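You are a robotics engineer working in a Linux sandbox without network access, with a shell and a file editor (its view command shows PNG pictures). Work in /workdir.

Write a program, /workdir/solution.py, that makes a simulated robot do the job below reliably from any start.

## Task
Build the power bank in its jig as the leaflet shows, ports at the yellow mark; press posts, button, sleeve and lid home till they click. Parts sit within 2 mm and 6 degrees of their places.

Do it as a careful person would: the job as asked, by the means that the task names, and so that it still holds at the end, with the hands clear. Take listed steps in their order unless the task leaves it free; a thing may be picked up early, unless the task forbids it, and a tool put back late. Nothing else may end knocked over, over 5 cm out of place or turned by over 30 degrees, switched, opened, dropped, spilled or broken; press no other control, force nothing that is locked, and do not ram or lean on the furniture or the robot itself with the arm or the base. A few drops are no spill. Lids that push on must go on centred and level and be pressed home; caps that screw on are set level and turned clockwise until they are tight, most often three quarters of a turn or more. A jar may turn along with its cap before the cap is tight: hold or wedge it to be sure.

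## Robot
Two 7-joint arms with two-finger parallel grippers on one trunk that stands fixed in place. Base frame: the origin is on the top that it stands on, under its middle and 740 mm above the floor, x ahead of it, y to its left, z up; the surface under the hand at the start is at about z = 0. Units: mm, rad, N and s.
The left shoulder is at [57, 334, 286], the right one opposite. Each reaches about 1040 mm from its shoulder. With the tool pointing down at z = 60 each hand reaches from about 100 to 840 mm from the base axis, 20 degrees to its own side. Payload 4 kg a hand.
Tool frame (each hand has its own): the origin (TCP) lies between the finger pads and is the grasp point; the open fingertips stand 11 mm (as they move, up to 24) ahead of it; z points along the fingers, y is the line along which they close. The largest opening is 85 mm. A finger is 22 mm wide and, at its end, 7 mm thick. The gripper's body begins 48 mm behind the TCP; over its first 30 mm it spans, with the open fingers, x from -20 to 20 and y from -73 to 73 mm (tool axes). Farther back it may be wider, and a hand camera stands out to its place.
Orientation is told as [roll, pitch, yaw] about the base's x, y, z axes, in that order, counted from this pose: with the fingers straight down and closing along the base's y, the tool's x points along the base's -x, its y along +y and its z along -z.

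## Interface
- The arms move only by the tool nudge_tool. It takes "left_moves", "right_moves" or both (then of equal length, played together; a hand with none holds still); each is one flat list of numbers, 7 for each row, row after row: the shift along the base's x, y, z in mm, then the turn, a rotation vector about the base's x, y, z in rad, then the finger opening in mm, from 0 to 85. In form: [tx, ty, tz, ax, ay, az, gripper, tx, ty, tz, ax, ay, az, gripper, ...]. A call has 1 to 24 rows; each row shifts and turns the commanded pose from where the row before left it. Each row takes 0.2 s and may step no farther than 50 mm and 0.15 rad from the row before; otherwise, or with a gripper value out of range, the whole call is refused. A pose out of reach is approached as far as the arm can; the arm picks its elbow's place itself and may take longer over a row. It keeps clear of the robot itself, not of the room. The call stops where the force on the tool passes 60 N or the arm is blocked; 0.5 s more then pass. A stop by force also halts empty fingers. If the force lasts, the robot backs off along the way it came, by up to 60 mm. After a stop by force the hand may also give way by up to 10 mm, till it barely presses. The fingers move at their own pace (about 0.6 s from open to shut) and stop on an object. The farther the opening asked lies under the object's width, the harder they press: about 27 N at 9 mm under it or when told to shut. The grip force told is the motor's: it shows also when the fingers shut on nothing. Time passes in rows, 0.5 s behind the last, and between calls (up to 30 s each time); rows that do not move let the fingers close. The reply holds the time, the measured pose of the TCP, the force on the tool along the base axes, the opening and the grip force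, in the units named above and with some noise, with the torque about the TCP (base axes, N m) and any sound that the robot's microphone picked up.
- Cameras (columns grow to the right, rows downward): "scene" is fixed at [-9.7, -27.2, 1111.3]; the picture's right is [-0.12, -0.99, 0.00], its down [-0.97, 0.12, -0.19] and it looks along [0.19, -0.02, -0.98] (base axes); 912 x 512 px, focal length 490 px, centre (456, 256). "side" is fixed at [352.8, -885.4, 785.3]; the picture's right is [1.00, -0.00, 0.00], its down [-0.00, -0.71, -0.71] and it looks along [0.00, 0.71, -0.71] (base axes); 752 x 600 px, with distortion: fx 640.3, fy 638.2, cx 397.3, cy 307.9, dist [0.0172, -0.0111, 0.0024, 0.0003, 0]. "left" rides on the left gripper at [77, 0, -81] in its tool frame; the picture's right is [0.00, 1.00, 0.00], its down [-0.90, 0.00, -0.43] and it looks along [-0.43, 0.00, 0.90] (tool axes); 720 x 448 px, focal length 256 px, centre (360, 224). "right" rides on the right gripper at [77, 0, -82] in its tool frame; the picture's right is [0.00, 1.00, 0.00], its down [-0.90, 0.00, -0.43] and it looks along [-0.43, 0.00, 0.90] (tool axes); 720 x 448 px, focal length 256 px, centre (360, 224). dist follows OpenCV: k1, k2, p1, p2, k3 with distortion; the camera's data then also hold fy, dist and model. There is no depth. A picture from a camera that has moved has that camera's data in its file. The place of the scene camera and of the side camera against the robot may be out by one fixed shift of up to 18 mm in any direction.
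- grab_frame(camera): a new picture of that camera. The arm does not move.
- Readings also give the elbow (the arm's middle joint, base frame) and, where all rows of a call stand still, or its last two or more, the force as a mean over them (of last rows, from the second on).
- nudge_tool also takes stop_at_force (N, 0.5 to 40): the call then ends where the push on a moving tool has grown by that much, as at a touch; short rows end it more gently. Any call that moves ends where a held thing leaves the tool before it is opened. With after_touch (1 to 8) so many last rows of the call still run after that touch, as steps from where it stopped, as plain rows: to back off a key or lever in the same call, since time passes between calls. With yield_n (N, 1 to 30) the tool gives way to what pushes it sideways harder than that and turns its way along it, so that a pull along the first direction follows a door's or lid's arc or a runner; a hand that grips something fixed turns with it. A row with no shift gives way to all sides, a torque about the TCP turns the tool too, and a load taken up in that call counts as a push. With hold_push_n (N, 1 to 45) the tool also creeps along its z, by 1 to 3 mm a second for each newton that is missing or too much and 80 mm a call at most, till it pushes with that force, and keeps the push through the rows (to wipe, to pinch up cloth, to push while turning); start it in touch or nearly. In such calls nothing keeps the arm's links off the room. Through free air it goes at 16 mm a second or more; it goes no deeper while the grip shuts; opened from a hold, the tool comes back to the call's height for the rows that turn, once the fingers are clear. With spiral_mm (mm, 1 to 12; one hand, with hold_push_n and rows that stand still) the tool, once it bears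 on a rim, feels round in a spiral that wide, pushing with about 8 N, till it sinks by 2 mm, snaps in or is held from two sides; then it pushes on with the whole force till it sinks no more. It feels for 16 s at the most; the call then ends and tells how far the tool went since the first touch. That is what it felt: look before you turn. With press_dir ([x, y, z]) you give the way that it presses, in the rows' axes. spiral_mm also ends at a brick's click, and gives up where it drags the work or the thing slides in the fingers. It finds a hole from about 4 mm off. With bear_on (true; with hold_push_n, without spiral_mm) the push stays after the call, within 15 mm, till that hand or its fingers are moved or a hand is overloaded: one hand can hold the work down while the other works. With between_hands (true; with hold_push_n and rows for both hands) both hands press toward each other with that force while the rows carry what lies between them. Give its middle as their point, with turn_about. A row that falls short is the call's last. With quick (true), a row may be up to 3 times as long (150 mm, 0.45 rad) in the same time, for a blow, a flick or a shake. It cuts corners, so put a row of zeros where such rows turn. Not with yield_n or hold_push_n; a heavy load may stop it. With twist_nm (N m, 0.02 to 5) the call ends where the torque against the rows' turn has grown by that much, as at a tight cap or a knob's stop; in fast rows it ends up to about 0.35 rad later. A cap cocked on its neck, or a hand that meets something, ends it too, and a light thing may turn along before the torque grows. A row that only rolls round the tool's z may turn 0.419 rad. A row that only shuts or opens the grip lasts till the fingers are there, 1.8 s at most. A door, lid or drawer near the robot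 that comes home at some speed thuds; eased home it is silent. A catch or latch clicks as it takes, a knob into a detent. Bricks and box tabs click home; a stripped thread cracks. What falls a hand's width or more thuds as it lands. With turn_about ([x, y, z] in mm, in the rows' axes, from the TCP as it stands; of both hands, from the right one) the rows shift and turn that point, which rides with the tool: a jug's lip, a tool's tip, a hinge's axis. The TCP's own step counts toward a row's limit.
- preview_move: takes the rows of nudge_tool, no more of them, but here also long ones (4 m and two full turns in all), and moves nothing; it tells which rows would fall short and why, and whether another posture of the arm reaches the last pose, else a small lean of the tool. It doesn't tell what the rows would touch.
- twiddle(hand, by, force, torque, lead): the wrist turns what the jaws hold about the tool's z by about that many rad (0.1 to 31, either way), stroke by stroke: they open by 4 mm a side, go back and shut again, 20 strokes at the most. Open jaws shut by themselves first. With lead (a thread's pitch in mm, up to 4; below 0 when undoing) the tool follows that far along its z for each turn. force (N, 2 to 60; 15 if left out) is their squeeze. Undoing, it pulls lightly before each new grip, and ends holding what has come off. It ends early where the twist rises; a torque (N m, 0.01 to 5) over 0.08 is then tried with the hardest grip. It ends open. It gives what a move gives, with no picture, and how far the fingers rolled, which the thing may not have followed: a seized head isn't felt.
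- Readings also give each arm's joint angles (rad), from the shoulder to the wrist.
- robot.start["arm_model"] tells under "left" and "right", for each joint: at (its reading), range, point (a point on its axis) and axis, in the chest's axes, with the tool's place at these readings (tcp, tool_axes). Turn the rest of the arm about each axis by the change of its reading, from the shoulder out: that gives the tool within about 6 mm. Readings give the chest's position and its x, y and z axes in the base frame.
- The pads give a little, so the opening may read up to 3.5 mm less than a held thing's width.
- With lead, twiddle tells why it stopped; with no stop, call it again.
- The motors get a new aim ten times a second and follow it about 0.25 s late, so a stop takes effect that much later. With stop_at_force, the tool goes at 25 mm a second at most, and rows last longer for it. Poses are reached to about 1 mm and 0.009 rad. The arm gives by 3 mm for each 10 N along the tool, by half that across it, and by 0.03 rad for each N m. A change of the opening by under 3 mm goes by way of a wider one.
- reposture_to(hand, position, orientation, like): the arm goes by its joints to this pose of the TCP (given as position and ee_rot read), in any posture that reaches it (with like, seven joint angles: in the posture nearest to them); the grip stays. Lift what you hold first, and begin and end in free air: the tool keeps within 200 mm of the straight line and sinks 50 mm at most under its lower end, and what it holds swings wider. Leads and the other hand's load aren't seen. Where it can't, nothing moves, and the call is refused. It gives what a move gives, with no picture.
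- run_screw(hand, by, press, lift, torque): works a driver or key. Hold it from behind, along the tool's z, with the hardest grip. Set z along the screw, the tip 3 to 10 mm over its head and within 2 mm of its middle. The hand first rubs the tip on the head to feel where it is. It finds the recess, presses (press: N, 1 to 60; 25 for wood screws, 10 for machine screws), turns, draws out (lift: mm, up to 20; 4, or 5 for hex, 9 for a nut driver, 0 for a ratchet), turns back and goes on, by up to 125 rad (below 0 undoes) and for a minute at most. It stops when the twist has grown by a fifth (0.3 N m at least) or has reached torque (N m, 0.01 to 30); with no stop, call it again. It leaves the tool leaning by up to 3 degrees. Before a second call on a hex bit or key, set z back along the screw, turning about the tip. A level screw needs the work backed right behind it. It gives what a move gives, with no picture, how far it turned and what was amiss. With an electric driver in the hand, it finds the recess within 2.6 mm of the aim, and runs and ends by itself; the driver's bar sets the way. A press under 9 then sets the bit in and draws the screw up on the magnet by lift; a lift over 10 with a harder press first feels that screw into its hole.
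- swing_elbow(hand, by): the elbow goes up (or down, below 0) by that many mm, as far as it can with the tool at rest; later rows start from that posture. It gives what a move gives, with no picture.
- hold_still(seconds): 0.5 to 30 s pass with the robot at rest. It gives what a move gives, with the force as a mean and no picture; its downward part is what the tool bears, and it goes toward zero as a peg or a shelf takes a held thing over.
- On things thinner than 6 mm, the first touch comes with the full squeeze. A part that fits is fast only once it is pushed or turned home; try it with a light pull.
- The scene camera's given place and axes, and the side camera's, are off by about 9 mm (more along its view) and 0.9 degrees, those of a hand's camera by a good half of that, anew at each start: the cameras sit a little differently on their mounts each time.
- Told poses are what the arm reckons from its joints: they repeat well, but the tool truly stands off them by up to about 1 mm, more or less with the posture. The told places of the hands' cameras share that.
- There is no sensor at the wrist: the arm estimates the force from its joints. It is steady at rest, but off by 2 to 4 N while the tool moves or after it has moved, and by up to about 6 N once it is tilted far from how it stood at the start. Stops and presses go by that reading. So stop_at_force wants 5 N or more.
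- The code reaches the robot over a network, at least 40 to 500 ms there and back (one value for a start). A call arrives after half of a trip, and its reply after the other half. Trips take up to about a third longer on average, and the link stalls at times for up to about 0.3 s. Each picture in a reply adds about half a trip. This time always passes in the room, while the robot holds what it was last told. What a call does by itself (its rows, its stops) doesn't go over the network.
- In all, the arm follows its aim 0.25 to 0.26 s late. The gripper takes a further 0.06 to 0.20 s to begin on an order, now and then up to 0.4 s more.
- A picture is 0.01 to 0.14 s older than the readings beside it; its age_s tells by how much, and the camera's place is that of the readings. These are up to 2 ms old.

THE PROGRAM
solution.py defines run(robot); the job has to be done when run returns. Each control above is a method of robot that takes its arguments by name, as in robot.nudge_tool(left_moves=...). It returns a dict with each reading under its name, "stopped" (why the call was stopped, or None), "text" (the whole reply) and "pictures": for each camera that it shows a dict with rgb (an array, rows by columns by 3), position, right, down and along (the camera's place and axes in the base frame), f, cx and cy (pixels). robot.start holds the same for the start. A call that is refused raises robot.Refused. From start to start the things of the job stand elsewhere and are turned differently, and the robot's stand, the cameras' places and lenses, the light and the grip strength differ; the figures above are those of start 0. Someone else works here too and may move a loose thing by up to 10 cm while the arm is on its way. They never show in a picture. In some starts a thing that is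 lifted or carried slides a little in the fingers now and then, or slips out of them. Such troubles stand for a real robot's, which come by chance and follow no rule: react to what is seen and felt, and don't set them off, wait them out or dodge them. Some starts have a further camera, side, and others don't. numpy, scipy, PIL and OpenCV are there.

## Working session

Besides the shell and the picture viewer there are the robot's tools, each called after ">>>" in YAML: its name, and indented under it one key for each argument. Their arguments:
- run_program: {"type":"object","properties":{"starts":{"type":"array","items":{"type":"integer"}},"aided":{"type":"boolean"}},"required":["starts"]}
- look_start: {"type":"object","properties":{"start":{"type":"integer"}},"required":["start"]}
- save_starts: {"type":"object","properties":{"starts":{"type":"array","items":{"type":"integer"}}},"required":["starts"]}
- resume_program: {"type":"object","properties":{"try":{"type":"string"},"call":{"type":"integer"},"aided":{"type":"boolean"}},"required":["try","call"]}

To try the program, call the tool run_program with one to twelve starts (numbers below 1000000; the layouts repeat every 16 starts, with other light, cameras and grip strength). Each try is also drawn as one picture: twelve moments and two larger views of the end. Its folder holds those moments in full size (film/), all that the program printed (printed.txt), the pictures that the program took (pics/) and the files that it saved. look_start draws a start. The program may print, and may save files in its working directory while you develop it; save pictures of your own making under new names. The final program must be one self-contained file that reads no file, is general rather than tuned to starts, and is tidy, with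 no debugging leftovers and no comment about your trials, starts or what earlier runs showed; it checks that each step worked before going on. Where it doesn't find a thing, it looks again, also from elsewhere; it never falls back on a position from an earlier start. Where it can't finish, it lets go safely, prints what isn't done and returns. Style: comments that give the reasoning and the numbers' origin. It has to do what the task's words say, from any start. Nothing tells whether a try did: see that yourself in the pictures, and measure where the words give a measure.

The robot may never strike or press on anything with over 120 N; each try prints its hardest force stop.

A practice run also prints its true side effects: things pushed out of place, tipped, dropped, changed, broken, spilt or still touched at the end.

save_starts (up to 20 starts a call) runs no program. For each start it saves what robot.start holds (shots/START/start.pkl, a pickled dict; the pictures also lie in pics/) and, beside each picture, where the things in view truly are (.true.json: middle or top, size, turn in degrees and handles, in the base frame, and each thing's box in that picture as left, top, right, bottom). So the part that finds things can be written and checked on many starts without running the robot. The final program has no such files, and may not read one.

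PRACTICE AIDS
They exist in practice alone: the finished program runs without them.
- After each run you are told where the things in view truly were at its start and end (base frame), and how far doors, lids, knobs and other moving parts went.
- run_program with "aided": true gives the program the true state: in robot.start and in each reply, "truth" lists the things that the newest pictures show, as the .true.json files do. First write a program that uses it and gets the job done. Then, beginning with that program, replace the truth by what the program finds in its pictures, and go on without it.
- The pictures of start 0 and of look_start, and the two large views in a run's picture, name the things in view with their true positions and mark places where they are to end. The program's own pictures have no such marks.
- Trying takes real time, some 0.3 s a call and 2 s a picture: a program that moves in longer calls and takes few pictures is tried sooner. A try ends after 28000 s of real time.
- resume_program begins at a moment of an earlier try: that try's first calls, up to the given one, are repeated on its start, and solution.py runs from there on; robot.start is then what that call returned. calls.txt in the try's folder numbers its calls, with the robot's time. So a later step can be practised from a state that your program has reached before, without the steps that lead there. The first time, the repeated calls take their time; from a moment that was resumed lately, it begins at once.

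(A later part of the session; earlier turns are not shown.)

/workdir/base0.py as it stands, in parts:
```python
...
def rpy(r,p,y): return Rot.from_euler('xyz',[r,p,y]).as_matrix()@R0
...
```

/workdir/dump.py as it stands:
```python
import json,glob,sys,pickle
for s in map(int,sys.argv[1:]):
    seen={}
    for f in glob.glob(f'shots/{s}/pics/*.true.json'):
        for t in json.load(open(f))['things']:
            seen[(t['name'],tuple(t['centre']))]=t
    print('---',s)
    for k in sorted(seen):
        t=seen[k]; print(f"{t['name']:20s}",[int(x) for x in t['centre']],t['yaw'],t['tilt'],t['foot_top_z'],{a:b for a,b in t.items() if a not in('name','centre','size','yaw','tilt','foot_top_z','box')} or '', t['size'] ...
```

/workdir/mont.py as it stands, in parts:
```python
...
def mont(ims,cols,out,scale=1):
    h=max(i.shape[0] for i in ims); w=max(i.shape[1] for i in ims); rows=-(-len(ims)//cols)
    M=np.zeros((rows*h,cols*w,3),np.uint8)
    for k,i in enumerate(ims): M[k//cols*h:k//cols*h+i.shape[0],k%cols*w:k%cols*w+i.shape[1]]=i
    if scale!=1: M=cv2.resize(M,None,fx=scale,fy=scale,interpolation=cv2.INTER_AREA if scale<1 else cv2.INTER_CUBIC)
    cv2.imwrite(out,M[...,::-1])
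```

```bash
cd /workdir; python3 dump.py 16 18 19 22 23 999987 | grep -v -e "rail" | sed 's/  */ /g; s/\.0//g; s/, /,/g' | awk '/^---/{printf "\n%s: ",$0; next}{printf "%s | ",$0}' | sed 's/round cell/c/g; s/brass post/p/g; s/cell spacer//g; s/charging //g; s/case //g; s/push //g; s/\[[-0-9]*,[0-9]*\]  |/|/g'; echo; cat > kin.py <<'E'
import pickle,numpy as np
from base0 import *
np.set_printoptions(precision=3,suppress=True,linewidth=170)
def fk(m,q):
    R=np.eye(3); t=np.zeros(3)
    for i in range(7):
        a=np.array(m['axis'][i]); a=a/np.linalg.norm(a); p=np.array(m['point'][i])
        Ri=Rot.from_rotvec(a*(q[i]-m['at'][i])).as_matrix()
        t=t+R@(p-Ri@p); R=R@Ri
        yield R@p+t+[0,0,285.7],R@a
    yield R@m['tcp']+t+[0,0,285.7], R@np.array(m['tool_axes']).T
if __name__=='__main__':
    for s in (0,5):
        d=pickle.load(open(f'shots/{s}/start.pkl','rb'))
        for h in('left','right'):
            print(s,h,d['chest position'],*[(a.round(1).tolist(),b.round(3).tolist()) for a,b in fk(d['arm_model'][h],[0]*7)])
    d=pickle.load(open(f'shots/0/start.pkl','rb'))
    P=pickle.load(open('runs/003_start0/pics.pkl','rb'))
    for p in P[::5]:
        h=p['cam']; r=p['read']; t,R=list(fk(d['arm_model'][h],r[h+'_joint angles']))[-1]
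        Rt=rpy(*r[h+'_ee_rot'])
        print(h,t-r[h+'_position'],Rot.from_matrix(R@Rt.T).as_rotvec(), Rt.T@(p['position']-r[h+'_position']),Rt.T@p['along'],Rt.T@p['right'])
    for s in range(16):
        d=pickle.load(open(f'shots/{s}/start.pkl','rb'))
        print(s,*[(d[h+'_position'],round(d[h+'_ee_rot'][2],2),d['pictures'][h]['f'],(rpy(*d[h+'_ee_rot']).T@(d['pictures'][h]['position']-d[h+'_position'])).round(0).tolist(),round(d['pictures'][h]['along'][2].item(),2)) for h in('left','right')],d['pictures']['left']['rgb'].shape[:2], 'dist' in d['pictures']['left'],'dist' in d['pictures']['scene'])
E
python3 kin.py
```

```text
--- 16: p [415,-452,53] -90 0 | p [415,252,53] -90 0 | foot [151,155,10] -177 3 | sleeve [526,-412,49] 8 3 | board [212,-357,14] 88 0 | deep  [373,122,18] -90 0 | button [181,-101,5] 18 0 | c [168,248,9] 90 90 | c [170,111,34] -153 0 | c [375,-405,42] 142 0 | c [397,-547,34] 110 0 | c [409,-169,42] -97 0 | c [447,81,42] -7 0 | shallow  [583,218,6] -103 0 | 
--- 18: p [415,-302,53] -90 0 | p [415,402,53] -90 0 | foot [241,272,13] -90 0 | sleeve [454,-43,52] 96 0 | board [183,-81,11] -100 10 | deep  [454,458,12] -177 90 | button [224,111,13] 72 0 | c [172,234,34] -70 0 | c [207,385,42] 120 0 | c [224,427,42] 125 0 | c [333,-111,42] 58 0 | c [412,-360,34] -171 0 | c [449,-261,42] -173 0 | shallow  [439,272,14] -90 0 | 
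--- 19: p [465,-352,53] -90 0 | p [465,352,53] -90 0 | foot [291,222,13] -90 0 | sleeve [185,-26,15] 80 90 | board [281,-424,6] -22 0 | deep  [423,222,18] -90 0 | button [318,-117,13] -135 0 | c [199,-332,34] 171 0 | c [205,155,34] -170 0 | c [423,-419,34] 4 0 | c [501,-364,42] 83 0 | c [502,75,42] 176 0 | c [647,300,34] 169 0 | shallow  [489,222,14] -90 0 | 
--- 22: p [465,-352,53] -90 0 | p [465,352,53] -90 0 | foot [206,202,10] -1 3 | sleeve [301,-37,52] -85 0 | board [481,-430,6] 160 0 | deep  [423,222,18] -90 0 | button [474,105,13] 31 0 | c [159,-269,9] 70 90 | c [191,281,34] -92 0 | c [211,66,34] -155 0 | c [221,-314,9] -91 90 | c [293,424,9] 178 90 | c [486,-300,42] 40 0 | shallow  [548,321,11] 66 7 | 
--- 23: p [365,-352,53] -90 0 | p [365,352,53] -90 0 | foot [191,222,13] -90 0 | sleeve [390,-182,52] -96 0 | board [133,-57,11] -70 8 | deep  [323,222,18] -90 0 | button [305,-201,13] -20 0 | c [72,222,34] -9 0 | c [123,427,9] -180 90 | c [252,-146,42] -49 0 | c [300,-159,42] 91 0 | c [464,280,9] 87 90 | c [549,-304,34] -60 0 | shallow  [389,222,14] -90 0 | 
--- 999987: p [465,-352,53] -90 0 | p [465,352,53] -90 0 | foot [291,222,13] -90 0 | sleeve [185,-26,15] 80 90 | board [281,-424,6] -22 0 | deep  [423,222,18] -90 0 | button [318,-117,13] -135 0 | c [199,-332,34] 171 0 | c [205,155,34] -170 0 | c [423,-419,34] 4 0 | c [501,-364,42] 83 0 | c [502,75,42] 176 0 | c [647,300,34] 169 0 | shallow  [489,222,14] -90 0 | 
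0 left [-0.2, 0.1, 285.7] ([60.0, 330.0, 157.4], [0.0, 0.0, -1.0]) ([60.0, 335.4, 285.7], [-0.0, 1.0, 0.0]) ([60.0, 341.7, 496.1], [-0.0, -0.0, 1.0]) ([60.0, 335.3, 706.5], [-0.0, 1.0, 0.0]) ([59.9, 328.9, 914.9], [-0.0, -0.0, 1.0]) ([60.0, 328.7, 1020.8], [-0.0, 1.0, 0.0]) ([60.0, 328.6, 1188.2], [-0.0, -0.0, 1.0]) ([60.0, 328.6, 1330.3], [[-1.0, 0.0, -0.0], [-0.0, -1.0, -0.0], [-0.0, -0.0, 1.0]])
0 right [-0.2, 0.1, 285.7] ([60.0, -330.0, 157.4], [0.0, 0.0, 1.0]) ([60.0, -335.4, 285.7], [0.0, 1.0, 0.0]) ([60.0, -341.7, 496.1], [-0.0, 0.0, -1.0]) ([60.0, -335.3, 706.5], [-0.0, 1.0, -0.0]) ([60.0, -328.9, 915.0], [-0.0, -0.0, -1.0]) ([60.0, -328.8, 1020.9], [-0.0, 1.0, 0.0]) ([60.0, -328.7, 1188.4], [-0.0, 0.0, -1.0]) ([60.0, -328.7, 1330.4], [[-1.0, 0.0, 0.0], [-0.0, -1.0, -0.0], [0.0, -0.0, 1.0]])
5 left [0.1, 0.1, 285.9] ([60.0, 330.0, 157.4], [0.0, 0.0, -1.0]) ([60.0, 335.4, 285.7], [0.0, 1.0, -0.0]) ([60.0, 341.8, 496.1], [0.0, -0.0, 1.0]) ([60.0, 335.4, 706.5], [0.0, 1.0, 0.0]) ([60.0, 329.0, 915.0], [-0.0, 0.0, 1.0]) ([60.0, 328.9, 1020.8], [0.0, 1.0, 0.0]) ([59.9, 328.7, 1188.2], [-0.0, 0.0, 1.0]) ([59.9, 328.7, 1330.3], [[-1.0, -0.0, -0.0], [0.0, -1.0, 0.0], [-0.0, 0.0, 1.0]])
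5 right [0.1, 0.1, 285.9] ([60.0, -330.0, 157.4], [0.0, 0.0, 1.0]) ([60.0, -335.4, 285.7], [0.0, 1.0, 0.0]) ([60.0, -341.8, 496.1], [-0.0, -0.0, -1.0]) ([60.0, -335.3, 706.5], [-0.0, 1.0, -0.0]) ([60.0, -329.0, 914.9], [0.0, -0.0, -1.0]) ([60.1, -328.8, 1020.9], [-0.0, 1.0, 0.0]) ([60.1, -328.7, 1188.3], [0.0, 0.0, -1.0]) ([60.1, -328.6, 1330.4], [[-1.0, -0.0, -0.0], [0.0, -1.0, -0.0], [-0.0, -0.0, 1.0]])
right [ 0.019 -0.02  -0.43 ] [-0.     0.001  0.001] [ 76.938   0.937 -81.256] [-0.43   0.002  0.903] [ 0.001  1.    -0.002]
right [ 0.614 -0.357  0.38 ] [-0.    -0.001 -0.   ] [ 76.214  -0.466 -81.759] [-0.432 -0.001  0.902] [-0.     1.     0.001]
right [ 0.146 -0.143  0.159] [-0.001 -0.    -0.001] [ 76.349   0.14  -81.727] [-0.431 -0.     0.902] [0.001 1.    0.   ]
right [ 0.246  0.134 -0.017] [-0.    -0.001  0.001] [ 75.974  -0.794 -81.675] [-0.431 -0.     0.903] [0.001 1.    0.001]
right [-0.194  0.402  0.067] [ 0.    -0.001  0.001] [ 77.178   0.963 -81.32 ] [-0.431  0.002  0.902] [-0.     1.    -0.002]
left [0.536 0.11  0.422] [-0.002 -0.001  0.   ] [ 76.602  -0.473 -81.605] [-0.43  -0.001  0.903] [-0.001  1.     0.001]
left [-0.035  0.198 -0.073] [-0. -0.  0.] [ 77.227  -0.573 -81.045] [-0.43   0.001  0.903] [ 0.001  1.    -0.   ]
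left [0.764 0.208 0.046] [ 0.    -0.002  0.   ] [ 77.292   0.262 -81.449] [-0.431  0.002  0.902] [-0.     1.    -0.002]
left [ 0.24   0.285 -0.389] [ 0. -0.  0.] [ 77.125   0.416 -81.191] [-0.431  0.001  0.902] [ 0.     1.    -0.001]
0 ([409.5, 208.9, 303.0], 0.0, 255.7, [78.0, 1.0, -81.0], -0.9) ([431.2, -160.9, 250.8], 0.0, 255.7, [77.0, 1.0, -81.0], -0.9) (448, 720) False False
1 ([484.1, 246.9, 295.9], -0.0, 255.7, [78.0, -0.0, -81.0], -0.9) ([359.0, -111.8, 355.6], 0.0, 255.7, [78.0, -0.0, -82.0], -0.9) (448, 720) False False
2 ([490.1, 471.2, 260.3], 0.0, 255.7, [77.0, 0.0, -82.0], -0.9) ([375.7, 25.3, 266.4], 0.0, 255.7, [76.0, 1.0, -81.0], -0.9) (448, 720) False False
3 ([495.9, 439.5, 343.2], 0.0, 255.7, [76.0, 0.0, -81.0], -0.9) ([457.7, -42.6, 257.4], 0.0, 255.7, [76.0, -0.0, -81.0], -0.9) (448, 720) False False
4 ([449.3, 305.5, 288.2], 0.0, 255.7, [77.0, 1.0, -81.0], -0.9) ([449.1, -98.0, 304.2], 0.0, 255.7, [76.0, 0.0, -82.0], -0.9) (448, 720) False False
5 ([468.0, 276.4, 338.8], 0.0, 255.7, [77.0, -0.0, -81.0], -0.9) ([434.4, -150.7, 326.1], 0.0, 255.7, [77.0, -1.0, -81.0], -0.9) (448, 720) False False
6 ([381.8, 386.8, 321.4], -0.0, 255.7, [77.0, -0.0, -81.0], -0.9) ([375.4, -22.6, 320.5], 0.0, 255.7, [77.0, 0.0, -82.0], -0.9) (448, 720) False False
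7 ([390.3, 243.3, 351.3], 0.0, 255.7, [76.0, 0.0, -81.0], -0.9) ([449.9, -96.5, 319.2], 0.0, 255.7, [76.0, -0.0, -82.0], -0.9) (448, 720) False False
8 ([409.4, 357.6, 351.2], 0.01, 255.7, [77.0, 0.0, -81.0], -0.9) ([449.2, -98.2, 272.9], 0.0, 255.7, [77.0, 1.0, -82.0], -0.9) (448, 720) False False
9 ([542.8, 375.4, 281.0], 0.0, 255.7, [77.0, 0.0, -81.0], -0.9) ([371.5, -58.5, 325.4], 0.0, 255.7, [76.0, 0.0, -81.0], -0.9) (448, 720) False False
10 ([423.1, 179.2, 354.7], -0.0, 255.7, [77.0, -0.0, -81.0], -0.9) ([436.1, -146.6, 261.7], 0.0, 255.7, [77.0, -1.0, -82.0], -0.9) (448, 720) False False
11 ([453.8, 418.7, 336.6], 0.0, 255.7, [77.0, 0.0, -81.0], -0.9) ([376.2, 12.0, 256.4], 0.0, 255.7, [76.0, -1.0, -81.0], -0.9) (448, 720) False False
12 ([439.5, 379.4, 280.4], 0.0, 255.7, [77.0, -1.0, -81.0], -0.9) ([372.7, -52.4, 291.4], 0.0, 255.7, [78.0, -0.0, -81.0], -0.9) (448, 720) False False
13 ([377.5, 264.0, 328.4], 0.0, 255.7, [77.0, 0.0, -81.0], -0.9) ([373.4, -44.8, 285.3], 0.0, 255.7, [76.0, 0.0, -81.0], -0.9) (448, 720) False False
14 ([470.5, 414.8, 264.8], 0.0, 255.7, [77.0, -0.0, -81.0], -0.9) ([374.0, -38.5, 312.2], 0.0, 255.7, [77.0, 0.0, -82.0], -0.9) (448, 720) False False
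15 ([540.2, 305.3, 263.8], 0.0, 255.7, [77.0, 1.0, -81.0], -0.9) ([451.7, -83.4, 262.6], 0.0, 255.7, [76.0, 0.0, -82.0], -0.9) (448, 720) False False
```

```bash
cd /workdir; cat > t1.py <<'E'
from kin import *
np.set_printoptions(precision=4)
P=pickle.load(open('runs/003_start0/pics.pkl','rb'))
for p in P[36:]:
    r=p['read'];print(r['left_position'],r['left_ee_rot'],p['position'],p['along'],p['right'],r['right_position'],r['right_ee_rot'],r['left_grip_width'],r['left_grasp_force'])
for s in range(6):
    d=pickle.load(open(f'shots/{s}/start.pkl','rb'))
    for h in('left','right'):
        m=d['arm_model'][h]; p=d['pictures'][h]; R=np.array(m['tool_axes']).T; t=np.array(m['tcp'])+[0,0,285.8]
        print(h,d['chest position'],t-d[h+'_position'],Rot.from_matrix(R@rpy(*d[h+'_ee_rot']).T).as_rotvec(),R.T@(p['position']-t),R.T@p['along'],R.T@p['right'])
E
python3 t1.py
```

```text
[568.7, 197.3, 153.0] [-0.007, 0.307, -0.014] [519.8 199.1 253.8] [ 0.1364 -0.0065 -0.9906] [ 0.0117  0.9999 -0.005 ] [350.3, -480.5, 299.3] [-0.002, 0.0, 0.0] 85.1 0.1
[561.0, 217.6, 81.2] [-0.004, -0.359, -0.002] [460.1 217.8 130.4] [ 0.7206 -0.002  -0.6933] [ 0.0022  1.     -0.0006] [350.3, -480.5, 299.4] [-0.002, 0.0, 0.0] 85.1 0.0
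[340.5, 130.4, 149.6] [0.002, 0.004, 0.002] [263.7 130.5 231.2] [ 0.4272  0.0041 -0.9042] [-0.002   1.      0.0035] [350.3, -480.5, 299.4] [-0.002, 0.0, 0.0] 85.1 0.0
[340.5, 130.4, 149.6] [0.002, 0.004, 0.002] [263.7 130.5 231.2] [ 0.4272  0.0041 -0.9042] [-0.002   1.      0.0035] [350.3, -480.4, 299.4] [-0.002, 0.0, 0.0] 60.4 0.0
[340.5, 130.4, 149.6] [0.002, 0.004, 0.002] [263.7 130.5 231.1] [ 0.4272  0.0041 -0.9042] [-0.0021  1.      0.0035] [350.3, -480.4, 299.4] [-0.002, 0.0, 0.0] 40.5 0.0
[340.5, 130.4, 149.5] [0.002, 0.004, 0.002] [263.8 130.5 231.1] [ 0.4272  0.0041 -0.9041] [-0.0021  1.      0.0035] [350.3, -480.4, 299.4] [-0.002, 0.0, 0.0] 24.3 0.1
[340.5, 130.4, 149.5] [0.002, 0.004, 0.002] [263.7 130.5 231. ] [ 0.4272  0.0041 -0.9042] [-0.0021  1.      0.0035] [350.3, -480.4, 299.4] [-0.002, 0.0, 0.0] 10.4 0.1
[340.5, 130.4, 149.5] [0.002, 0.004, 0.002] [263.7 130.5 231. ] [ 0.4272  0.0041 -0.9042] [-0.0021  1.      0.0035] [350.3, -480.4, 299.4] [-0.002, 0.0, 0.0] 0.0 19.5
left [-0.2, 0.1, 285.7] [ 0.  -0.1  0. ] [-0.0009 -0.0011 -0.0004] [ 77.5726   0.5133 -81.1299] [-0.4305  0.0015  0.9026] [ 0.0005  1.     -0.0014]
right [-0.2, 0.1, 285.7] [-0.1 -0.3  0. ] [ 0.0005  0.0003 -0.0003] [ 77.0623   1.055  -81.333 ] [-0.4302  0.0017  0.9028] [ 0.0006  1.     -0.0016]
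left [-0.0, 0.1, 285.6] [-0.2 -0.2  0.1] [-0.0003 -0.0002  0.0005] [ 77.5465  -0.2405 -81.3607] [-0.4296  0.0003  0.903 ] [-0.001   1.     -0.0007]
right [-0.0, 0.1, 285.6] [ 0.  -0.2  0.1] [ 0.0002 -0.0003  0.0004] [ 77.6755   0.0474 -81.6233] [-0.4294  0.0002  0.9031] [-0.0008  1.     -0.0007]
left [-0.1, 0.1, 285.8] [-0.1 -0.1  0. ] [-0.0006 -0.      0.0002] [ 76.7996   0.3201 -81.5001] [-0.4301 -0.001   0.9028] [-0.0002  1.      0.0009]
right [-0.1, 0.1, 285.8] [ 0.1 -0.1 -0.1] [-0.0011  0.0009 -0.0004] [ 76.5108   0.5425 -81.3838] [-0.4301 -0.0009  0.9028] [-0.0001  1.      0.001 ]
left [0.0, -0.2, 285.7] [ 0.  -0.2  0.2] [-0.0003 -0.0001 -0.0001] [ 76.2919   0.268  -81.1077] [-0.4296 -0.0001  0.9029] [0.0005 1.     0.0004]
right [0.0, -0.2, 285.7] [ 0.1 -0.1 -0.1] [-0.0003  0.0001  0.0002] [ 75.8082  -0.3093 -81.3923] [-0.4298  0.0001  0.9029] [0.0003 1.     0.0002]
left [-0.1, -0.1, 285.9] [ 0.2 -0.3 -0.1] [-0.     -0.0002 -0.0015] [ 76.821    0.9763 -81.2716] [-0.4298  0.0015  0.903 ] [ 0.0006  1.     -0.0013]
right [-0.1, -0.1, 285.9] [ 0.  -0.2  0.2] [ 0.      0.     -0.0015] [ 76.0998   0.5381 -81.4   ] [-0.4296  0.0018  0.903 ] [ 0.0007  1.     -0.0016]
left [0.1, 0.1, 285.9] [-0.1  0.  -0.1] [ 0.0006 -0.0003 -0.0004] [ 76.6762  -0.3911 -81.3225] [-0.4316  0.0004  0.9021] [ 0.0002  1.     -0.0004]
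right [0.1, 0.1, 285.9] [ 0.  -0.2  0. ] [ 0.0004 -0.0006 -0.0001] [ 76.9511  -0.6751 -81.4465] [-0.4315  0.0009  0.9022] [ 0.0004  1.     -0.0008]
```

```bash
cd /workdir; cat > ba.py <<'E'
from kin import *
from scipy.optimize import least_squares
import itertools
np.set_printoptions(precision=4)
MR=np.array([[0,1,0],[-.9028,0,-.43],[-.43,0,.9028]]).T; MT=np.array([76.8,0,-81.4])
def ortho(M):
    u,s,v=np.linalg.svd(M); return u@v
def feats(p):
    g=cv2.cvtColor(p['rgb'],cv2.COLOR_RGB2GRAY); m=np.full(g.shape,255,np.uint8); m[262:,:285]=0; m[262:,440:]=0; m[410:]=0
    k,d=cv2.SIFT_create(contrastThreshold=.02,enable_precise_upscale=True).detectAndCompute(g,m)
    return np.array([x.pt for x in k]),d,np.array([x.size for x in k])
def campose(p,a):
    Rc=ortho(np.array([p['right'],p['down'],p['along']]).T); tc=np.array(p['position'])
    h=p['cam'];r=p['read']; R=rpy(*r[h+'_ee_rot']); Rt=R@MR; tt=np.array(r[h+'_position'])+R@MT
    return Rot.from_rotvec(a*Rot.from_matrix(Rc@Rt.T).as_rotvec()).as_matrix()@Rt, tt+a*(tc-tt)
def pairs(P):
    F=[feats(p) for p in P]; M=[]
    for i,j in itertools.combinations(range(len(P)),2):
        if np.linalg.norm(P[i]['position']-P[j]['position'])<25: continue
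        for a,b in cv2.BFMatcher().knnMatch(F[i][1],F[j][1],k=2):
            if a.distance<.7*b.distance and F[i][2][a.queryIdx]<6 and F[j][2][a.trainIdx]<6: M.append([i,j,*F[i][0][a.queryIdx],*F[j][0][a.trainIdx]])
    return np.array(M)
def solve(P,M,a,intr=False):
    C=[campose(p,a) for p in P]; Rs=np.array([c[0] for c in C]); ts=np.array([c[1] for c in C])
    def res(x,M):
        dR=Rot.from_rotvec(x[:3]).as_matrix(); f=255.7+(x[6] if intr else 0); c=np.array([359.5,223.5])+(x[7:9] if intr else 0); k=x[9] if intr else 0
        def ray(i,uv):
            n=(uv-c)/f; n=n*(1+k*(n**2).sum(1))[:,None]; d=np.c_[n,np.ones(len(n))]; d/=np.linalg.norm(d,axis=1)[:,None]
            return ts[i]+Rs[i]@x[3:6], np.einsum('nij,nj->ni',Rs[i],d@dR.T)
        o1,d1=ray(M[:,0].astype(int),M[:,2:4]); o2,d2=ray(M[:,1].astype(int),M[:,4:6])
        b=o2-o1; e=(np.cross(d1,d2)*b).sum(1)
        return 255.7*e/np.sqrt((np.cross(b,d1)**2).sum(1)+(np.cross(b,d2)**2).sum(1))
    x=np.zeros(10 if intr else 6)
    for th,fs in((15,2),(3,.5),(1.2,.2)):
        m=M[np.abs(res(x,M))<th]; s=least_squares(res,x,args=(m,),loss='cauchy',f_scale=fs,x_scale='jac'); x=s.x
    print(a,len(m),'med',np.median(np.abs(s.fun)).round(3),x)
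    return x
if __name__=='__main__':
    PP=pickle.load(open('runs/003_start0/pics.pkl','rb'))
    for h in('right','left'):
        P=[p for p in PP if p['cam']==h and p['tag']!='grip']; M=pairs(P)
        for a in(-1,0,.5,1,1.5,2): solve(P,M,a)
        for a in(0,1): solve(P,M,a,True)
E
python3 ba.py
```

```text
-1 920 med 0.2 [-0.0081  0.0041 -0.0151  2.4481 -7.833   1.0058]
0 925 med 0.132 [-0.0045  0.0038 -0.015   2.3938 -6.9712  1.6019]
0.5 930 med 0.109 [-0.0026  0.0041 -0.0148  2.2709 -6.5463  1.9377]
1 931 med 0.131 [-0.0008  0.0042 -0.0147  2.1702 -6.1436  2.2356]
1.5 925 med 0.152 [ 0.0011  0.0041 -0.0146  2.1228 -5.6889  2.482 ]
2 919 med 0.188 [ 0.0029  0.004  -0.0146  2.0958 -5.2442  2.7116]
0 925 med 0.139 [-0.0051  0.0036 -0.0151  2.2278 -6.9144  1.062   0.6589 -0.2602  0.2474 -0.0009]
1 928 med 0.113 [-0.0022  0.0033 -0.0147  2.2961 -5.8537  2.742  -0.8565 -0.1287  0.7722 -0.0007]
-1 242 med 0.187 [-0.0076  0.0046  0.0055 -5.9196  2.5118  5.7613]
0 245 med 0.132 [-0.0089  0.004   0.0076 -5.7567  2.311   4.5874]
0.5 243 med 0.124 [-0.009   0.0038  0.0083 -5.6745  2.3459  4.2504]
1 243 med 0.124 [-0.0084  0.0036  0.0087 -5.5904  2.4875  3.942 ]
1.5 243 med 0.181 [-0.0083  0.0034  0.0094 -5.5392  2.5132  3.6731]
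2 244 med 0.218 [-0.0082  0.0028  0.011  -5.4253  2.4944  2.9019]
0 247 med 0.13 [-0.007   0.0033  0.0066 -5.9698  2.2296  8.0193 -3.1128 -0.5122 -0.7708  0.0136]
1 246 med 0.133 [-0.0086  0.0032  0.0081 -5.5304  3.0611  7.1334 -3.2672 -0.0489  0.698   0.0094]
```

```bash
cd /workdir; cat > t1.py <<'E'
from ba import *
P=pickle.load(open('runs/003_start0/pics.pkl','rb'))
for p in P[:13]+P[20:38]:
    R1,t1=campose(p,1); R0_,t0=campose(p,0); r=p['read']; h=p['cam']
    print(h[0],Rot.from_matrix(R1@R0_.T).as_rotvec(),(t1-t0).round(2),t0.round(0),r[h+'_ee_rot'],r['chest position'],r['chest axes'][0][1])
E
python3 t1.py
```

```text
r [0.0019 0.0005 0.0007] [-0.14  0.94 -0.15] [245. -99. 219.] [-0.002, -0.002, 0.0] [-0.2, 0.1, 285.7] 0.0
r [0.0009 0.0001 0.0008] [-0.12  1.06  0.27] [ 341. -100.  250.] [0.002, 0.445, 0.0] [-0.2, 0.1, 285.7] 0.0
r [ 0.0008 -0.0006  0.0006] [0.08 0.75 0.17] [ 339. -258.  173.] [0.0, -0.36, 1.571] [-0.2, 0.1, 285.7] 0.0
r [0.0024 0.0008 0.    ] [-0.14  0.78 -0.03] [ 340. -100.  240.] [-0.002, 0.445, 1.571] [-0.2, 0.1, 285.7] 0.0
r [ 0.0026  0.0014 -0.0007] [ 0.18  0.68 -0.07] [ 342. -107.  256.] [-0.007, 0.449, 2.17] [-0.2, 0.1, 285.7] 0.0
r [ 0.0021 -0.0001  0.0006] [-0.02  0.83  0.07] [ 341. -109.  256.] [-0.014, 0.454, 2.183] [-0.2, 0.1, 285.7] 0.0
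r [0.0015 0.0015 0.0005] [0.18 0.76 0.26] [ 339. -110.  256.] [-0.025, 0.443, 2.202] [-0.2, 0.1, 285.7] 0.0
r [ 0.0007  0.001  -0.0003] [-0.06  0.73 -0.31] [ 338. -112.  255.] [-0.025, 0.442, 2.229] [-0.2, 0.1, 285.7] 0.0
r [ 0.0016 -0.0006  0.0013] [-0.15  0.82  0.25] [ 339. -298.  113.] [0.007, -0.459, 1.562] [-0.2, 0.1, 285.7] 0.0
r [0.0029 0.001  0.0004] [0.02 0.49 0.3 ] [340. -20. 155.] [-0.002, 0.444, 1.569] [-0.2, 0.1, 285.7] 0.0
r [ 0.0014 -0.0001  0.0009] [-0.14  0.55  0.1 ] [ 181. -100.  140.] [0.0, 0.45, 1.569] [-0.2, 0.1, 285.7] 0.0
r [0.0008 0.0003 0.0003] [-0.06  0.6  -0.01] [ 181. -204.  204.] [0.003, -0.318, 1.571] [-0.2, 0.1, 285.7] 0.0
r [0.0025 0.0004 0.0001] [-0.12  0.73 -0.17] [ 238. -275.  238.] [0.002, 0.077, 2.393] [-0.2, 0.1, 285.7] 0.0
r [ 0.0021 -0.0013 -0.0002] [-0.37  0.96 -0.1 ] [ 454. -412.  227.] [0.002, -0.052, 0.0] [-0.2, 0.1, 285.7] 0.0
l [ 0.0013 -0.0001 -0.0008] [-0.44  0.47 -0.15] [245. -99. 219.] [0.0, -0.002, -0.003] [-0.2, 0.1, 285.7] 0.0
l [ 0.0015 -0.0002 -0.0002] [-0.24  0.37 -0.1 ] [ 340. -101.  251.] [0.007, 0.447, 0.006] [-0.2, 0.1, 285.7] 0.0
l [ 0.0018 -0.0008  0.0007] [-0.61  0.45 -0.03] [ 341. -259.  174.] [0.006, -0.36, 1.572] [-0.2, 0.1, 285.7] 0.0
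l [ 0.0015 -0.0005  0.0001] [-0.51  0.4  -0.23] [ 340. -100.  241.] [0.0, 0.442, 1.571] [-0.2, 0.1, 285.7] 0.0
l [ 0.0011 -0.0004 -0.0003] [-0.27  0.47  0.1 ] [ 339. -101.  250.] [-0.004, 0.447, -3.14] [-0.2, 0.1, 285.7] 0.0
l [ 0.0006 -0.0004  0.0001] [-0.27  0.59 -0.06] [ 340. -100.  240.] [0.005, 0.44, -1.573] [-0.2, 0.1, 285.7] 0.0
l [ 0.0019 -0.      0.0007] [-0.68  0.45  0.08] [340.  42. 189.] [0.003, -0.26, -1.571] [-0.2, 0.1, 285.7] 0.0
l [-0.0003 -0.     -0.0003] [-0.49  0.65 -0.17] [150. 154. 165.] [0.003, 0.449, -1.566] [-0.2, 0.1, 285.7] 0.0
l [0.0019 0.0007 0.0003] [-0.02  0.57  0.05] [151. 239. 225.] [0.0, -0.077, -1.571] [-0.2, 0.1, 285.7] 0.0
l [ 0.0004 -0.0007  0.001 ] [-0.57  0.54 -0.13] [168. 248. 144.] [-0.004, 0.448, -1.578] [-0.2, 0.1, 285.7] 0.0
l [ 0.0019 -0.0007  0.0011] [-0.4   0.38  0.03] [223. 282. 235.] [-0.014, 0.052, -2.268] [-0.2, 0.1, 285.7] 0.0
l [ 0.0018 -0.0006  0.0011] [-0.29  0.78 -0.16] [307. 121. 190.] [0.0, 0.443, -3.138] [-0.2, 0.1, 285.7] 0.0
l [0.001  0.0004 0.0012] [-0.4   0.33 -0.06] [190. 122. 114.] [0.003, -0.456, -0.002] [-0.2, 0.1, 285.7] 0.0
l [ 0.0022 -0.0013 -0.0011] [-0.72  0.14 -0.03] [373. 122. 164.] [0.003, 0.445, 0.0] [-0.2, 0.1, 285.7] 0.0
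l [ 0.0018 -0.0012  0.0004] [-0.49  0.26 -0.07] [276. 122. 144.] [0.001, -0.251, 0.004] [-0.2, 0.1, 285.7] 0.0
l [0.0017 0.0006 0.0002] [-0.3   0.55 -0.  ] [520. 199. 254.] [-0.007, 0.307, -0.014] [-0.2, 0.1, 285.7] -0.0001
l [ 0.0031 -0.0012  0.0012] [-0.4  -0.33 -0.03] [460. 218. 130.] [-0.004, -0.359, -0.002] [-0.2, 0.1, 285.7] -0.0001
```

```bash
mkdir -p /workdir/src; cd /workdir; cat > ex_core.py <<'E'
import numpy as np, time, pickle, cv2
from scipy.spatial.transform import Rotation
np.set_printoptions(precision=3,suppress=True,linewidth=170)
PI=np.pi; UP=np.array([0,0,1.]); DOWN=np.diag([-1.,1,-1])
def rot(v): return Rotation.from_rotvec(np.array(v,float)).as_matrix()
def rotvec(R): return Rotation.from_matrix(R).as_rotvec()
def unit(v): return v/max(np.linalg.norm(v),1e-9)
def swing(a,b):
    c=np.cross(a,b); return unit(c)*np.arctan2(np.linalg.norm(c),a@b)
def toolR(yaw,pitch=0): return rot(UP*yaw)@rot([0,pitch,0])@DOWN
class W:
    def __init__(s,robot):
        s.r=robot; s.last=robot.start; s.pics=[]; s.L=Arm(s,'left'); s.R=Arm(s,'right')
    def save(s): pickle.dump(s.pics,open('pics.pkl','wb'))
class Arm:
    def __init__(s,w,h):
        s.w=w; s.h=h; s.g=85.; s.sg=1 if h=='left' else -1; s.S=np.array([60,330*s.sg,285.7])
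    def rd(s,k): return s.w.last[s.h+'_'+k]
    @property
    def p(s): return np.array(s.rd('position'))
    @property
    def R(s): return Rotation.from_euler('xyz',s.rd('ee_rot')).as_matrix()@DOWN
    def rows(s,rows,**kw):
        for i in range(0,len(rows),24):
            s.w.last=s.w.r.nudge_tool(**{s.h+'_moves':[float(x) for r in rows[i:i+24] for x in r]},**kw)
            if s.w.last['stopped']: print('STOP',s.w.last['stopped']); break
        return s.w.last
    def line(s,p=None,R=None,g=None,step=45,n=1,rest=0,**kw):
        if g is not None: s.g=g
        d=np.zeros(3) if p is None else p-s.p; rv=np.zeros(3) if R is None else rotvec(R@s.R.T)
        n=int(max(n,np.ceil(np.linalg.norm(d)/step),np.ceil(np.linalg.norm(rv)/.14)))
        return s.rows([[*(d/n),*(rv/n),s.g]]*n+[[0]*6+[s.g]]*rest,**kw)
    def cyl(s,p,R):
        t=swing(-UP,R[:,2]); F=rot(-t)@R; yaw=np.arctan2(-F[0,1],F[1,1]); w=p-309.5*R[:,2]-s.S; az=np.arctan2(w[1],w[0])
        return np.array([az,np.hypot(*w[:2]),p[2],(yaw-az)%(2*PI),t[0],t[1]])
    def uncyl(s,c):
        R=rot([c[4],c[5],0])@toolR(c[3]+c[0]); p=s.S+[c[1]*np.cos(c[0]),c[1]*np.sin(c[0]),0]+309.5*R[:,2]; p[2]=c[2]; return p,R
    def arc(s,p,R):
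        a=s.cyl(s.p,s.R); b=s.cyl(np.array(p,float),R); want=PI-s.sg*s.rd('joint angles')[6]; a[3]+=2*PI*np.round((want-a[3])/2/PI)
        for n in range(1,200):
            P=[s.uncyl(a+(b-a)*i/n) for i in range(n+1)]
            rows=np.array([[*(y[0]-x[0]),*rotvec(y[1]@x[1].T),s.g] for x,y in zip(P,P[1:])])
            if abs(b[3]-a[3])/n<.5 and np.linalg.norm(rows[:,:3],axis=1).max()<48 and np.linalg.norm(rows[:,3:6],axis=1).max()<.145: break
        s.rows(list(rows)+[[0]*6+[s.g]])
        q=s.rd('joint angles'); e=np.array(s.rd('elbow'))-s.S; az=s.cyl(s.p,s.R)[0]; off=e@[-np.sin(az),np.cos(az),0]
        if abs(off)>90:
            t=s.w.last['clock']
            try:
                s.w.last=s.w.r.swing_elbow(hand=s.h,by=200); e=np.array(s.rd('elbow'))-s.S
                print('  swing',round(off),round(e@[-np.sin(az),np.cos(az),0]),q,s.rd('joint angles'),s.w.last['clock']-t)
            except s.w.r.Refused as x: print('  refused',x)
        if np.linalg.norm(s.p-p)>3: print('OFF',s.h,p,s.p,s.rd('joint angles'))
    def travel(s,p,R,z=150):
        p=np.array(p,float)
        if s.p[2]<z-5: s.line(np.r_[s.p[:2],z])
        s.arc(np.r_[p[:2],max(z,p[2])],R)
        if p[2]<z: s.line(p,R,rest=1)
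    def pic(s,tag='',c=None):
        c=c or s.h; r=s.w.r.grab_frame(camera=c); p=dict(r['pictures'][c]); p.update(tag=tag,cam=c,truth=r.get('truth'),read={k:v for k,v in s.w.last.items() if k not in('pictures','truth')}); s.w.pics.append(p); return p
    def look(s,tag,t,d,yaw,tilt,z=150):
        R=toolR(yaw,.445-tilt); s.travel(np.array(t)-R@[-.43,0,.903]*d-R@[77,0,-81],R,z); return s.pic(tag)
    def park(s): s.travel([270,600*s.sg,250],toolR(PI))
E
cat ex_core.py > solution.py; cat >> solution.py <<'E'
def run(robot):
    w=W(robot); L,R=w.L,w.R; P=PI
    L.park()
    J=[340,-100,20]
    for a in [(250,-P/2,.445),(250,-P/2,0),(250,P,0),(250,P/2,0),(220,P/2,.7)]: R.look('cal',J,*a)
    R.look('jig',[340,-180,20],135,-P/2,0); R.look('jig',[340,-170,20],120,P,.9)
    R.look('button',[181,-101,5],125,-P/2,.8)
    R.look('board',[225,-340,15],160,-P/2,0) if 0 else None
    R.look('post',[415,-452,70],150,P/2,.9)
    R.look('post',[415,-452,97],100,P,.445)
    R.look('sleeve',[526,-412,95],150,-P/2,0,200); R.look('sleeve',[526,-412,60],180,P/2,.8,200); R.look('sleeve',[526,-412,95],140,P/2,.45,200)
    R.travel([340,-100,120],toolR(-P/2),200)
    Rt=toolR(-P/2); pt=np.array([340,-100,120.])
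    def err(t): print(t,R.p-pt,rotvec(R.R@Rt.T),R.rd('wrist_force'))
    err('arr')
    for i in range(4): R.line(pt,Rt); err('fix')
    for i in range(5): R.rows([[.2,0,0,0,0,0,85]]); err('x+.2')
    for i in range(5): R.rows([[-.2,0,0,0,0,0,85]]); err('x-.2')
    for i in range(4): R.rows([[0,0,0,0,0,.003,85]]); err('rz+')
    for i in range(4): R.rows([[0,0,0,0,0,-.003,85]]); err('rz-')
    for i in range(4): R.rows([[0,0,-2,0,0,0,85]]*3); err('z-6')
    for i in range(2): R.rows([[0,0,4,0,0,0,85]]*3); err('z+12')
    R.park()
    for a in [(250,P/2,.445),(250,P/2,0),(250,P,0),(250,-P/2,0),(220,-P/2,.7)]: L.look('cal',J,*a)
    L.look('board',[225,-340,15],150,0,.3); L.look('board',[215,-330,15],130,-P/2,.6)
    L.look('foot',[151,155,15],150,P/2,.95); L.look('foot',[200,155,15],135,P/2,.2)
    L.look('shallow',[583,218,12],135,-P/2,.1);L.look('shallow',[583,218,12],150,.6,.8)
    L.park()
    R.look('lid',[215,-545,5],150,P,0); R.look('lid',[235,-545,5],135,P/2,0); R.look('lid',[235,-545,5],150,P/2,.7)
    R.look('board',[225,-350,15],140,P,0);R.look('board',[225,-350,15],140,P,.15)
    R.travel([340,-100,110],toolR(-P/2))
    L.travel([340,130,110],toolR(-P/2,-.75)); L.pic('other')
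    R.travel([340,-100,110],toolR(P),100)
    for g in(85,30,0): R.line(g=g,n=4); L.pic('other')
    w.save()
E
```

```text
(no output)
```

>>> run_program:
  starts: [0]
  aided: true

```text
start 0: the program ran to its end; ended at 232 s after 153 calls; force stops 0; side effects: none; picture: runs/005_start0/film.png
truly, at the start (base frame, mm): case foot middle [151.0, 155.0, 10.0], turned -177.0 degrees; minus rail middle [307.0, 122.0, 17.0], turned -90.0 degrees; deep cell spacer middle [373.0, 122.0, 18.0], turned -90.0 degrees; shallow cell spacer middle [583.0, 218.0, 6.0], turned -103.0 degrees; plus rail middle [241.0, -322.0, 17.0], turned -90.0 degrees; charging board middle [212.0, -357.0, 14.0], turned 88.0 degrees; round cell middle [168.0, 248.0, 9.0], turned 90.0 degrees; round cell middle [447.0, 81.0, 42.0], turned -7.0 degrees; round cell middle [170.0, 111.0, 34.0], turned -153.0 degrees; round cell middle [375.0, -405.0, 42.0], turned 142.0 degrees; round cell middle [397.0, -547.0, 34.0], turned 110.0 degrees; round cell middle [409.0, -169.0, 42.0], turned -97.0 degrees; brass post middle [415.0, 252.0, 53.0], turned -90.0 degrees; brass post middle [415.0, -452.0, 53.0], turned -90.0 degrees; push button middle [181.0, -101.0, 5.0], turned 18.0 degrees; case sleeve middle [526.0, -412.0, 49.0], turned 8.0 degrees
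truly, at the end (base frame, mm): case foot middle [151.0, 155.0, 10.0], turned -177.0 degrees; minus rail middle [307.0, 122.0, 17.0], turned -90.0 degrees; deep cell spacer middle [373.0, 122.0, 18.0], turned -90.0 degrees; shallow cell spacer middle [583.0, 218.0, 6.0], turned -103.0 degrees; plus rail middle [241.0, -322.0, 17.0], turned -90.0 degrees; charging board middle [212.0, -357.0, 14.0], turned 88.0 degrees; round cell middle [168.0, 248.0, 9.0], turned 90.0 degrees; round cell middle [447.0, 81.0, 42.0], turned -7.0 degrees; round cell middle [170.0, 111.0, 34.0], turned -153.0 degrees; round cell middle [375.0, -405.0, 42.0], turned 142.0 degrees; round cell middle [397.0, -547.0, 34.0], turned 110.0 degrees; round cell middle [409.0, -169.0, 42.0], turned -97.0 degrees; brass post middle [415.0, 252.0, 53.0], turned -90.0 degrees; brass post middle [415.0, -452.0, 53.0], turned -90.0 degrees; push button middle [180.0, -31.0, 5.0], turned 18.0 degrees; case sleeve middle [526.0, -412.0, 49.0], turned 8.0 degrees
 0.4, 0.0]
x+.2 [-0.8  0.1 -0.2] [ 0.  0. -0.] [-0.3, 0.6, 0.0]
x+.2 [ 0.4 -0.1 -0.3] [ 0.  0. -0.] [-0.5, -0.2, -0.6]
x+.2 [ 0.3 -0.1 -0.3] [ 0.  0. -0.] [-0.5, -0.3, -0.5]
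x+.2 [ 0.3 -0.1 -0.3] [ 0.  0. -0.] [-0.4, -0.4, -0.6]
x-.2 [ 0.3 -0.1 -0.3] [ 0.  0. -0.] [-0.4, -0.5, -0.5]
x-.2 [ 0.3 -0.1 -0.3] [ 0.  0. -0.] [-0.5, -0.4, -0.5]
x-.2 [ 0.3 -0.1 -0.3] [ 0.  0. -0.] [-0.6, -0.4, -0.6]
x-.2 [ 0.3 -0.1 -0.3] [ 0.  0. -0.] [-0.3, -0.3, -0.6]
x-.2 [-0.6  0.4 -0.2] [ 0.  0. -0.] [0.2, -0.3, -0.1]
rz+ [-0.5  0.4 -0.2] [ 0.  0. -0.] [0.1, -0.3, -0.1]
rz+ [-0.6  0.3 -0.2] [ 0.  0. -0.] [0.2, -0.3, -0.3]
rz+ [-0.6  0.5 -0.2] [ 0.    -0.005  0.007] [0.7, -0.1, -0.3]
rz+ [-0.5  0.4 -0.5] [ 0.    -0.005  0.005] [1.2, 0.0, -0.1]
rz- [-0.5  0.4 -0.4] [ 0.    -0.005  0.005] [1.1, 0.1, -0.1]
rz- [-0.5  0.4 -0.4] [ 0.    -0.005  0.005] [0.9, -0.1, -0.3]
rz- [-0.5  0.4 -0.4] [ 0.    -0.005  0.005] [0.8, 0.0, -0.3]
rz- [-0.6  0.2  0.6] [-0.    -0.005 -0.004] [1.1, 0.2, 0.0]
z-6 [-0.7  0.  -6.4] [-0.    -0.003 -0.004] [0.0, -0.1, 0.4]
z-6 [ -0.3   0.3 -12.3] [-0.    -0.005 -0.004] [0.1, -0.9, 1.2]
z-6 [ -0.6   0.2 -18.2] [-0.    -0.003 -0.004] [0.7, 0.4, 0.3]
z-6 [ -0.4  -0.1 -24.3] [-0.    -0.005 -0.004] [0.5, 0.5, -0.6]
z+12 [ -0.6   0.2 -12.4] [-0.    -0.005 -0.004] [-1.0, 0.6, 0.3]
z+12 [-0.4  0.3  0.4] [-0.    -0.005 -0.004] [1.0, 0.5, -1.2]
  swing 138 11 [0.588, 0.829, -0.857, 1.356, 0.634, 1.243, 0.077] [1.007, 0.665, -0.03, 1.377, 0.023, 1.101, 0.52] 2.3999999999999915
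  swing -123 -42 [1.857, 0.625, 0.834, 1.798, -0.066, 0.703, -1.124] [1.536, 0.525, 0.326, 1.785, 0.386, 0.745, -1.532] 1.7999999999999972
OFF left [200.    183.306 150.   ] [204.3 182.7 149.6] [-0.216, -0.028, -0.707, 2.529, -0.367, 0.576, 1.382]
  swing -172 -100 [-1.47, 0.461, -1.504, 2.534, 1.164, 1.016, -2.429] [-1.408, 0.271, -1.279, 2.536, 1.101, 0.792, -2.279] 1.3000000000000114
OFF right [ 235.    -510.288  150.   ] [ 238.8 -514.6  151.3] [-1.408, 0.271, -1.279, 2.536, 1.101, 0.792, -2.279]
  swing -285 -61 [-1.911, 1.044, -1.632, 2.058, 0.806, 1.356, -1.628] [-1.41, 0.374, -0.475, 2.075, 0.021, 0.944, -0.635] 3.1999999999999886
OFF right [ 190.285 -350.     150.   ] [ 162.5 -462.4  150.1] [-2.042, -0.01, -0.632, 2.538, -0.386, 0.728, 0.983]
OFF right [ 195.72 -350.    150.  ] [ 162.6 -462.5  150.1] [-2.042, -0.01, -0.632, 2.538, -0.386, 0.728, 0.983]
  swing -145 -73 [-0.024, 0.545, -0.998, 1.997, 0.581, 0.913, 0.291] [0.258, 0.401, -0.559, 2.005, 0.286, 0.81, 0.592] 1.6999999999999886
```

```bash
cd /workdir; d=$(ls -d runs/* | tail -1); cut -c1-170 $d/printed.txt; python3 -c "
import pickle; from mont import *
P=pickle.load(open('$d/pics.pkl','rb'))
print([(i,p['tag']) for i,p in enumerate(P)])
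mont([P[i]['rgb'][40:340,130:590] for i in (5,6,7,8,9,10,11,12,18,19,20,21,22,23,24,25,26,27,28)],4,'/tmp/a.png')
mont([p['rgb'] for p in P[29:33]],2,'/tmp/b.png')
"
```

```text
  swing -99 -77 [-0.473, 0.363, -0.859, 2.239, -0.297, 0.531, 1.492] [-0.365, 0.323, -0.712, 2.243, -0.417, 0.557, 1.616] 1.0999999999999996
  swing 95 69 [2.046, 0.29, 1.138, 2.37, 0.265, 0.4, -1.199] [1.915, 0.241, 0.953, 2.368, 0.445, 0.426, -1.393] 1.1999999999999993
  swing 155 56 [1.536, 0.768, 0.984, 1.649, -0.267, 1.304, -2.084] [1.215, 0.614, 0.405, 1.637, 0.068, 1.265, -2.442] 2.0
arr [ 0.1  0.1 -0.6] [ 0.     0.002 -0.   ] [-0.1, 0.1, -0.2]
fix [0.1 0.1 1. ] [ 0.  0. -0.] [-0.1, -0.4, -0.8]
fix [ 0.2  0.  -0.4] [ 0.  0. -0.] [-0.2, 0.1, -0.7]
fix [ 0.3  0.  -0.2] [ 0.  0. -0.] [-0.2, 0.1, -0.7]
fix [-0.8  0.2 -0.1] [ 0.  0. -0.] [-0.2, 0.4, 0.1]
x+.2 [-0.7  0.2 -0.1] [ 0.  0. -0.] [-0.5, 0.4, 0.0]
x+.2 [-0.8  0.1 -0.2] [ 0.  0. -0.] [-0.3, 0.6, 0.0]
x+.2 [ 0.4 -0.1 -0.3] [ 0.  0. -0.] [-0.5, -0.2, -0.6]
x+.2 [ 0.3 -0.1 -0.3] [ 0.  0. -0.] [-0.5, -0.3, -0.5]
x+.2 [ 0.3 -0.1 -0.3] [ 0.  0. -0.] [-0.4, -0.4, -0.6]
x-.2 [ 0.3 -0.1 -0.3] [ 0.  0. -0.] [-0.4, -0.5, -0.5]
x-.2 [ 0.3 -0.1 -0.3] [ 0.  0. -0.] [-0.5, -0.4, -0.5]
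x-.2 [ 0.3 -0.1 -0.3] [ 0.  0. -0.] [-0.6, -0.4, -0.6]
x-.2 [ 0.3 -0.1 -0.3] [ 0.  0. -0.] [-0.3, -0.3, -0.6]
x-.2 [-0.6  0.4 -0.2] [ 0.  0. -0.] [0.2, -0.3, -0.1]
rz+ [-0.5  0.4 -0.2] [ 0.  0. -0.] [0.1, -0.3, -0.1]
rz+ [-0.6  0.3 -0.2] [ 0.  0. -0.] [0.2, -0.3, -0.3]
rz+ [-0.6  0.5 -0.2] [ 0.    -0.005  0.007] [0.7, -0.1, -0.3]
rz+ [-0.5  0.4 -0.5] [ 0.    -0.005  0.005] [1.2, 0.0, -0.1]
rz- [-0.5  0.4 -0.4] [ 0.    -0.005  0.005] [1.1, 0.1, -0.1]
rz- [-0.5  0.4 -0.4] [ 0.    -0.005  0.005] [0.9, -0.1, -0.3]
rz- [-0.5  0.4 -0.4] [ 0.    -0.005  0.005] [0.8, 0.0, -0.3]
rz- [-0.6  0.2  0.6] [-0.    -0.005 -0.004] [1.1, 0.2, 0.0]
z-6 [-0.7  0.  -6.4] [-0.    -0.003 -0.004] [0.0, -0.1, 0.4]
z-6 [ -0.3   0.3 -12.3] [-0.    -0.005 -0.004] [0.1, -0.9, 1.2]
z-6 [ -0.6   0.2 -18.2] [-0.    -0.003 -0.004] [0.7, 0.4, 0.3]
z-6 [ -0.4  -0.1 -24.3] [-0.    -0.005 -0.004] [0.5, 0.5, -0.6]
z+12 [ -0.6   0.2 -12.4] [-0.    -0.005 -0.004] [-1.0, 0.6, 0.3]
z+12 [-0.4  0.3  0.4] [-0.    -0.005 -0.004] [1.0, 0.5, -1.2]
  swing 138 11 [0.588, 0.829, -0.857, 1.356, 0.634, 1.243, 0.077] [1.007, 0.665, -0.03, 1.377, 0.023, 1.101, 0.52] 2.3999999999999915
  swing -123 -42 [1.857, 0.625, 0.834, 1.798, -0.066, 0.703, -1.124] [1.536, 0.525, 0.326, 1.785, 0.386, 0.745, -1.532] 1.7999999999999972
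OFF left [200.    183.306 150.   ] [204.3 182.7 149.6] [-0.216, -0.028, -0.707, 2.529, -0.367, 0.576, 1.382]
  swing -172 -100 [-1.47, 0.461, -1.504, 2.534, 1.164, 1.016, -2.429] [-1.408, 0.271, -1.279, 2.536, 1.101, 0.792, -2.279] 1.3000000000000114
OFF right [ 235.    -510.288  150.   ] [ 238.8 -514.6  151.3] [-1.408, 0.271, -1.279, 2.536, 1.101, 0.792, -2.279]
  swing -285 -61 [-1.911, 1.044, -1.632, 2.058, 0.806, 1.356, -1.628] [-1.41, 0.374, -0.475, 2.075, 0.021, 0.944, -0.635] 3.1999999999999886
OFF right [ 190.285 -350.     150.   ] [ 162.5 -462.4  150.1] [-2.042, -0.01, -0.632, 2.538, -0.386, 0.728, 0.983]
OFF right [ 195.72 -350.    150.  ] [ 162.6 -462.5  150.1] [-2.042, -0.01, -0.632, 2.538, -0.386, 0.728, 0.983]
  swing -145 -73 [-0.024, 0.545, -0.998, 1.997, 0.581, 0.913, 0.291] [0.258, 0.401, -0.559, 2.005, 0.286, 0.81, 0.592] 1.6999999999999886
[(0, 'cal'), (1, 'cal'), (2, 'cal'), (3, 'cal'), (4, 'cal'), (5, 'jig'), (6, 'jig'), (7, 'button'), (8, 'post'), (9, 'post'), (10, 'sleeve'), (11, 'sleeve'), (12, 'sleeve'), (13, 'cal'), (14, 'cal'), (15, 'cal'), (16, 'cal'), (17, 'cal'), (18, 'board'), (19, 'board'), (20, 'foot'), (21, 'foot'), (22, 'shallow'), (23, 'shallow'), (24, 'lid'), (25, 'lid'), (26, 'lid'), (27, 'board'), (28, 'board'), (29, 'other'), (30, 'other'), (31, 'other'), (32, 'other')]
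```

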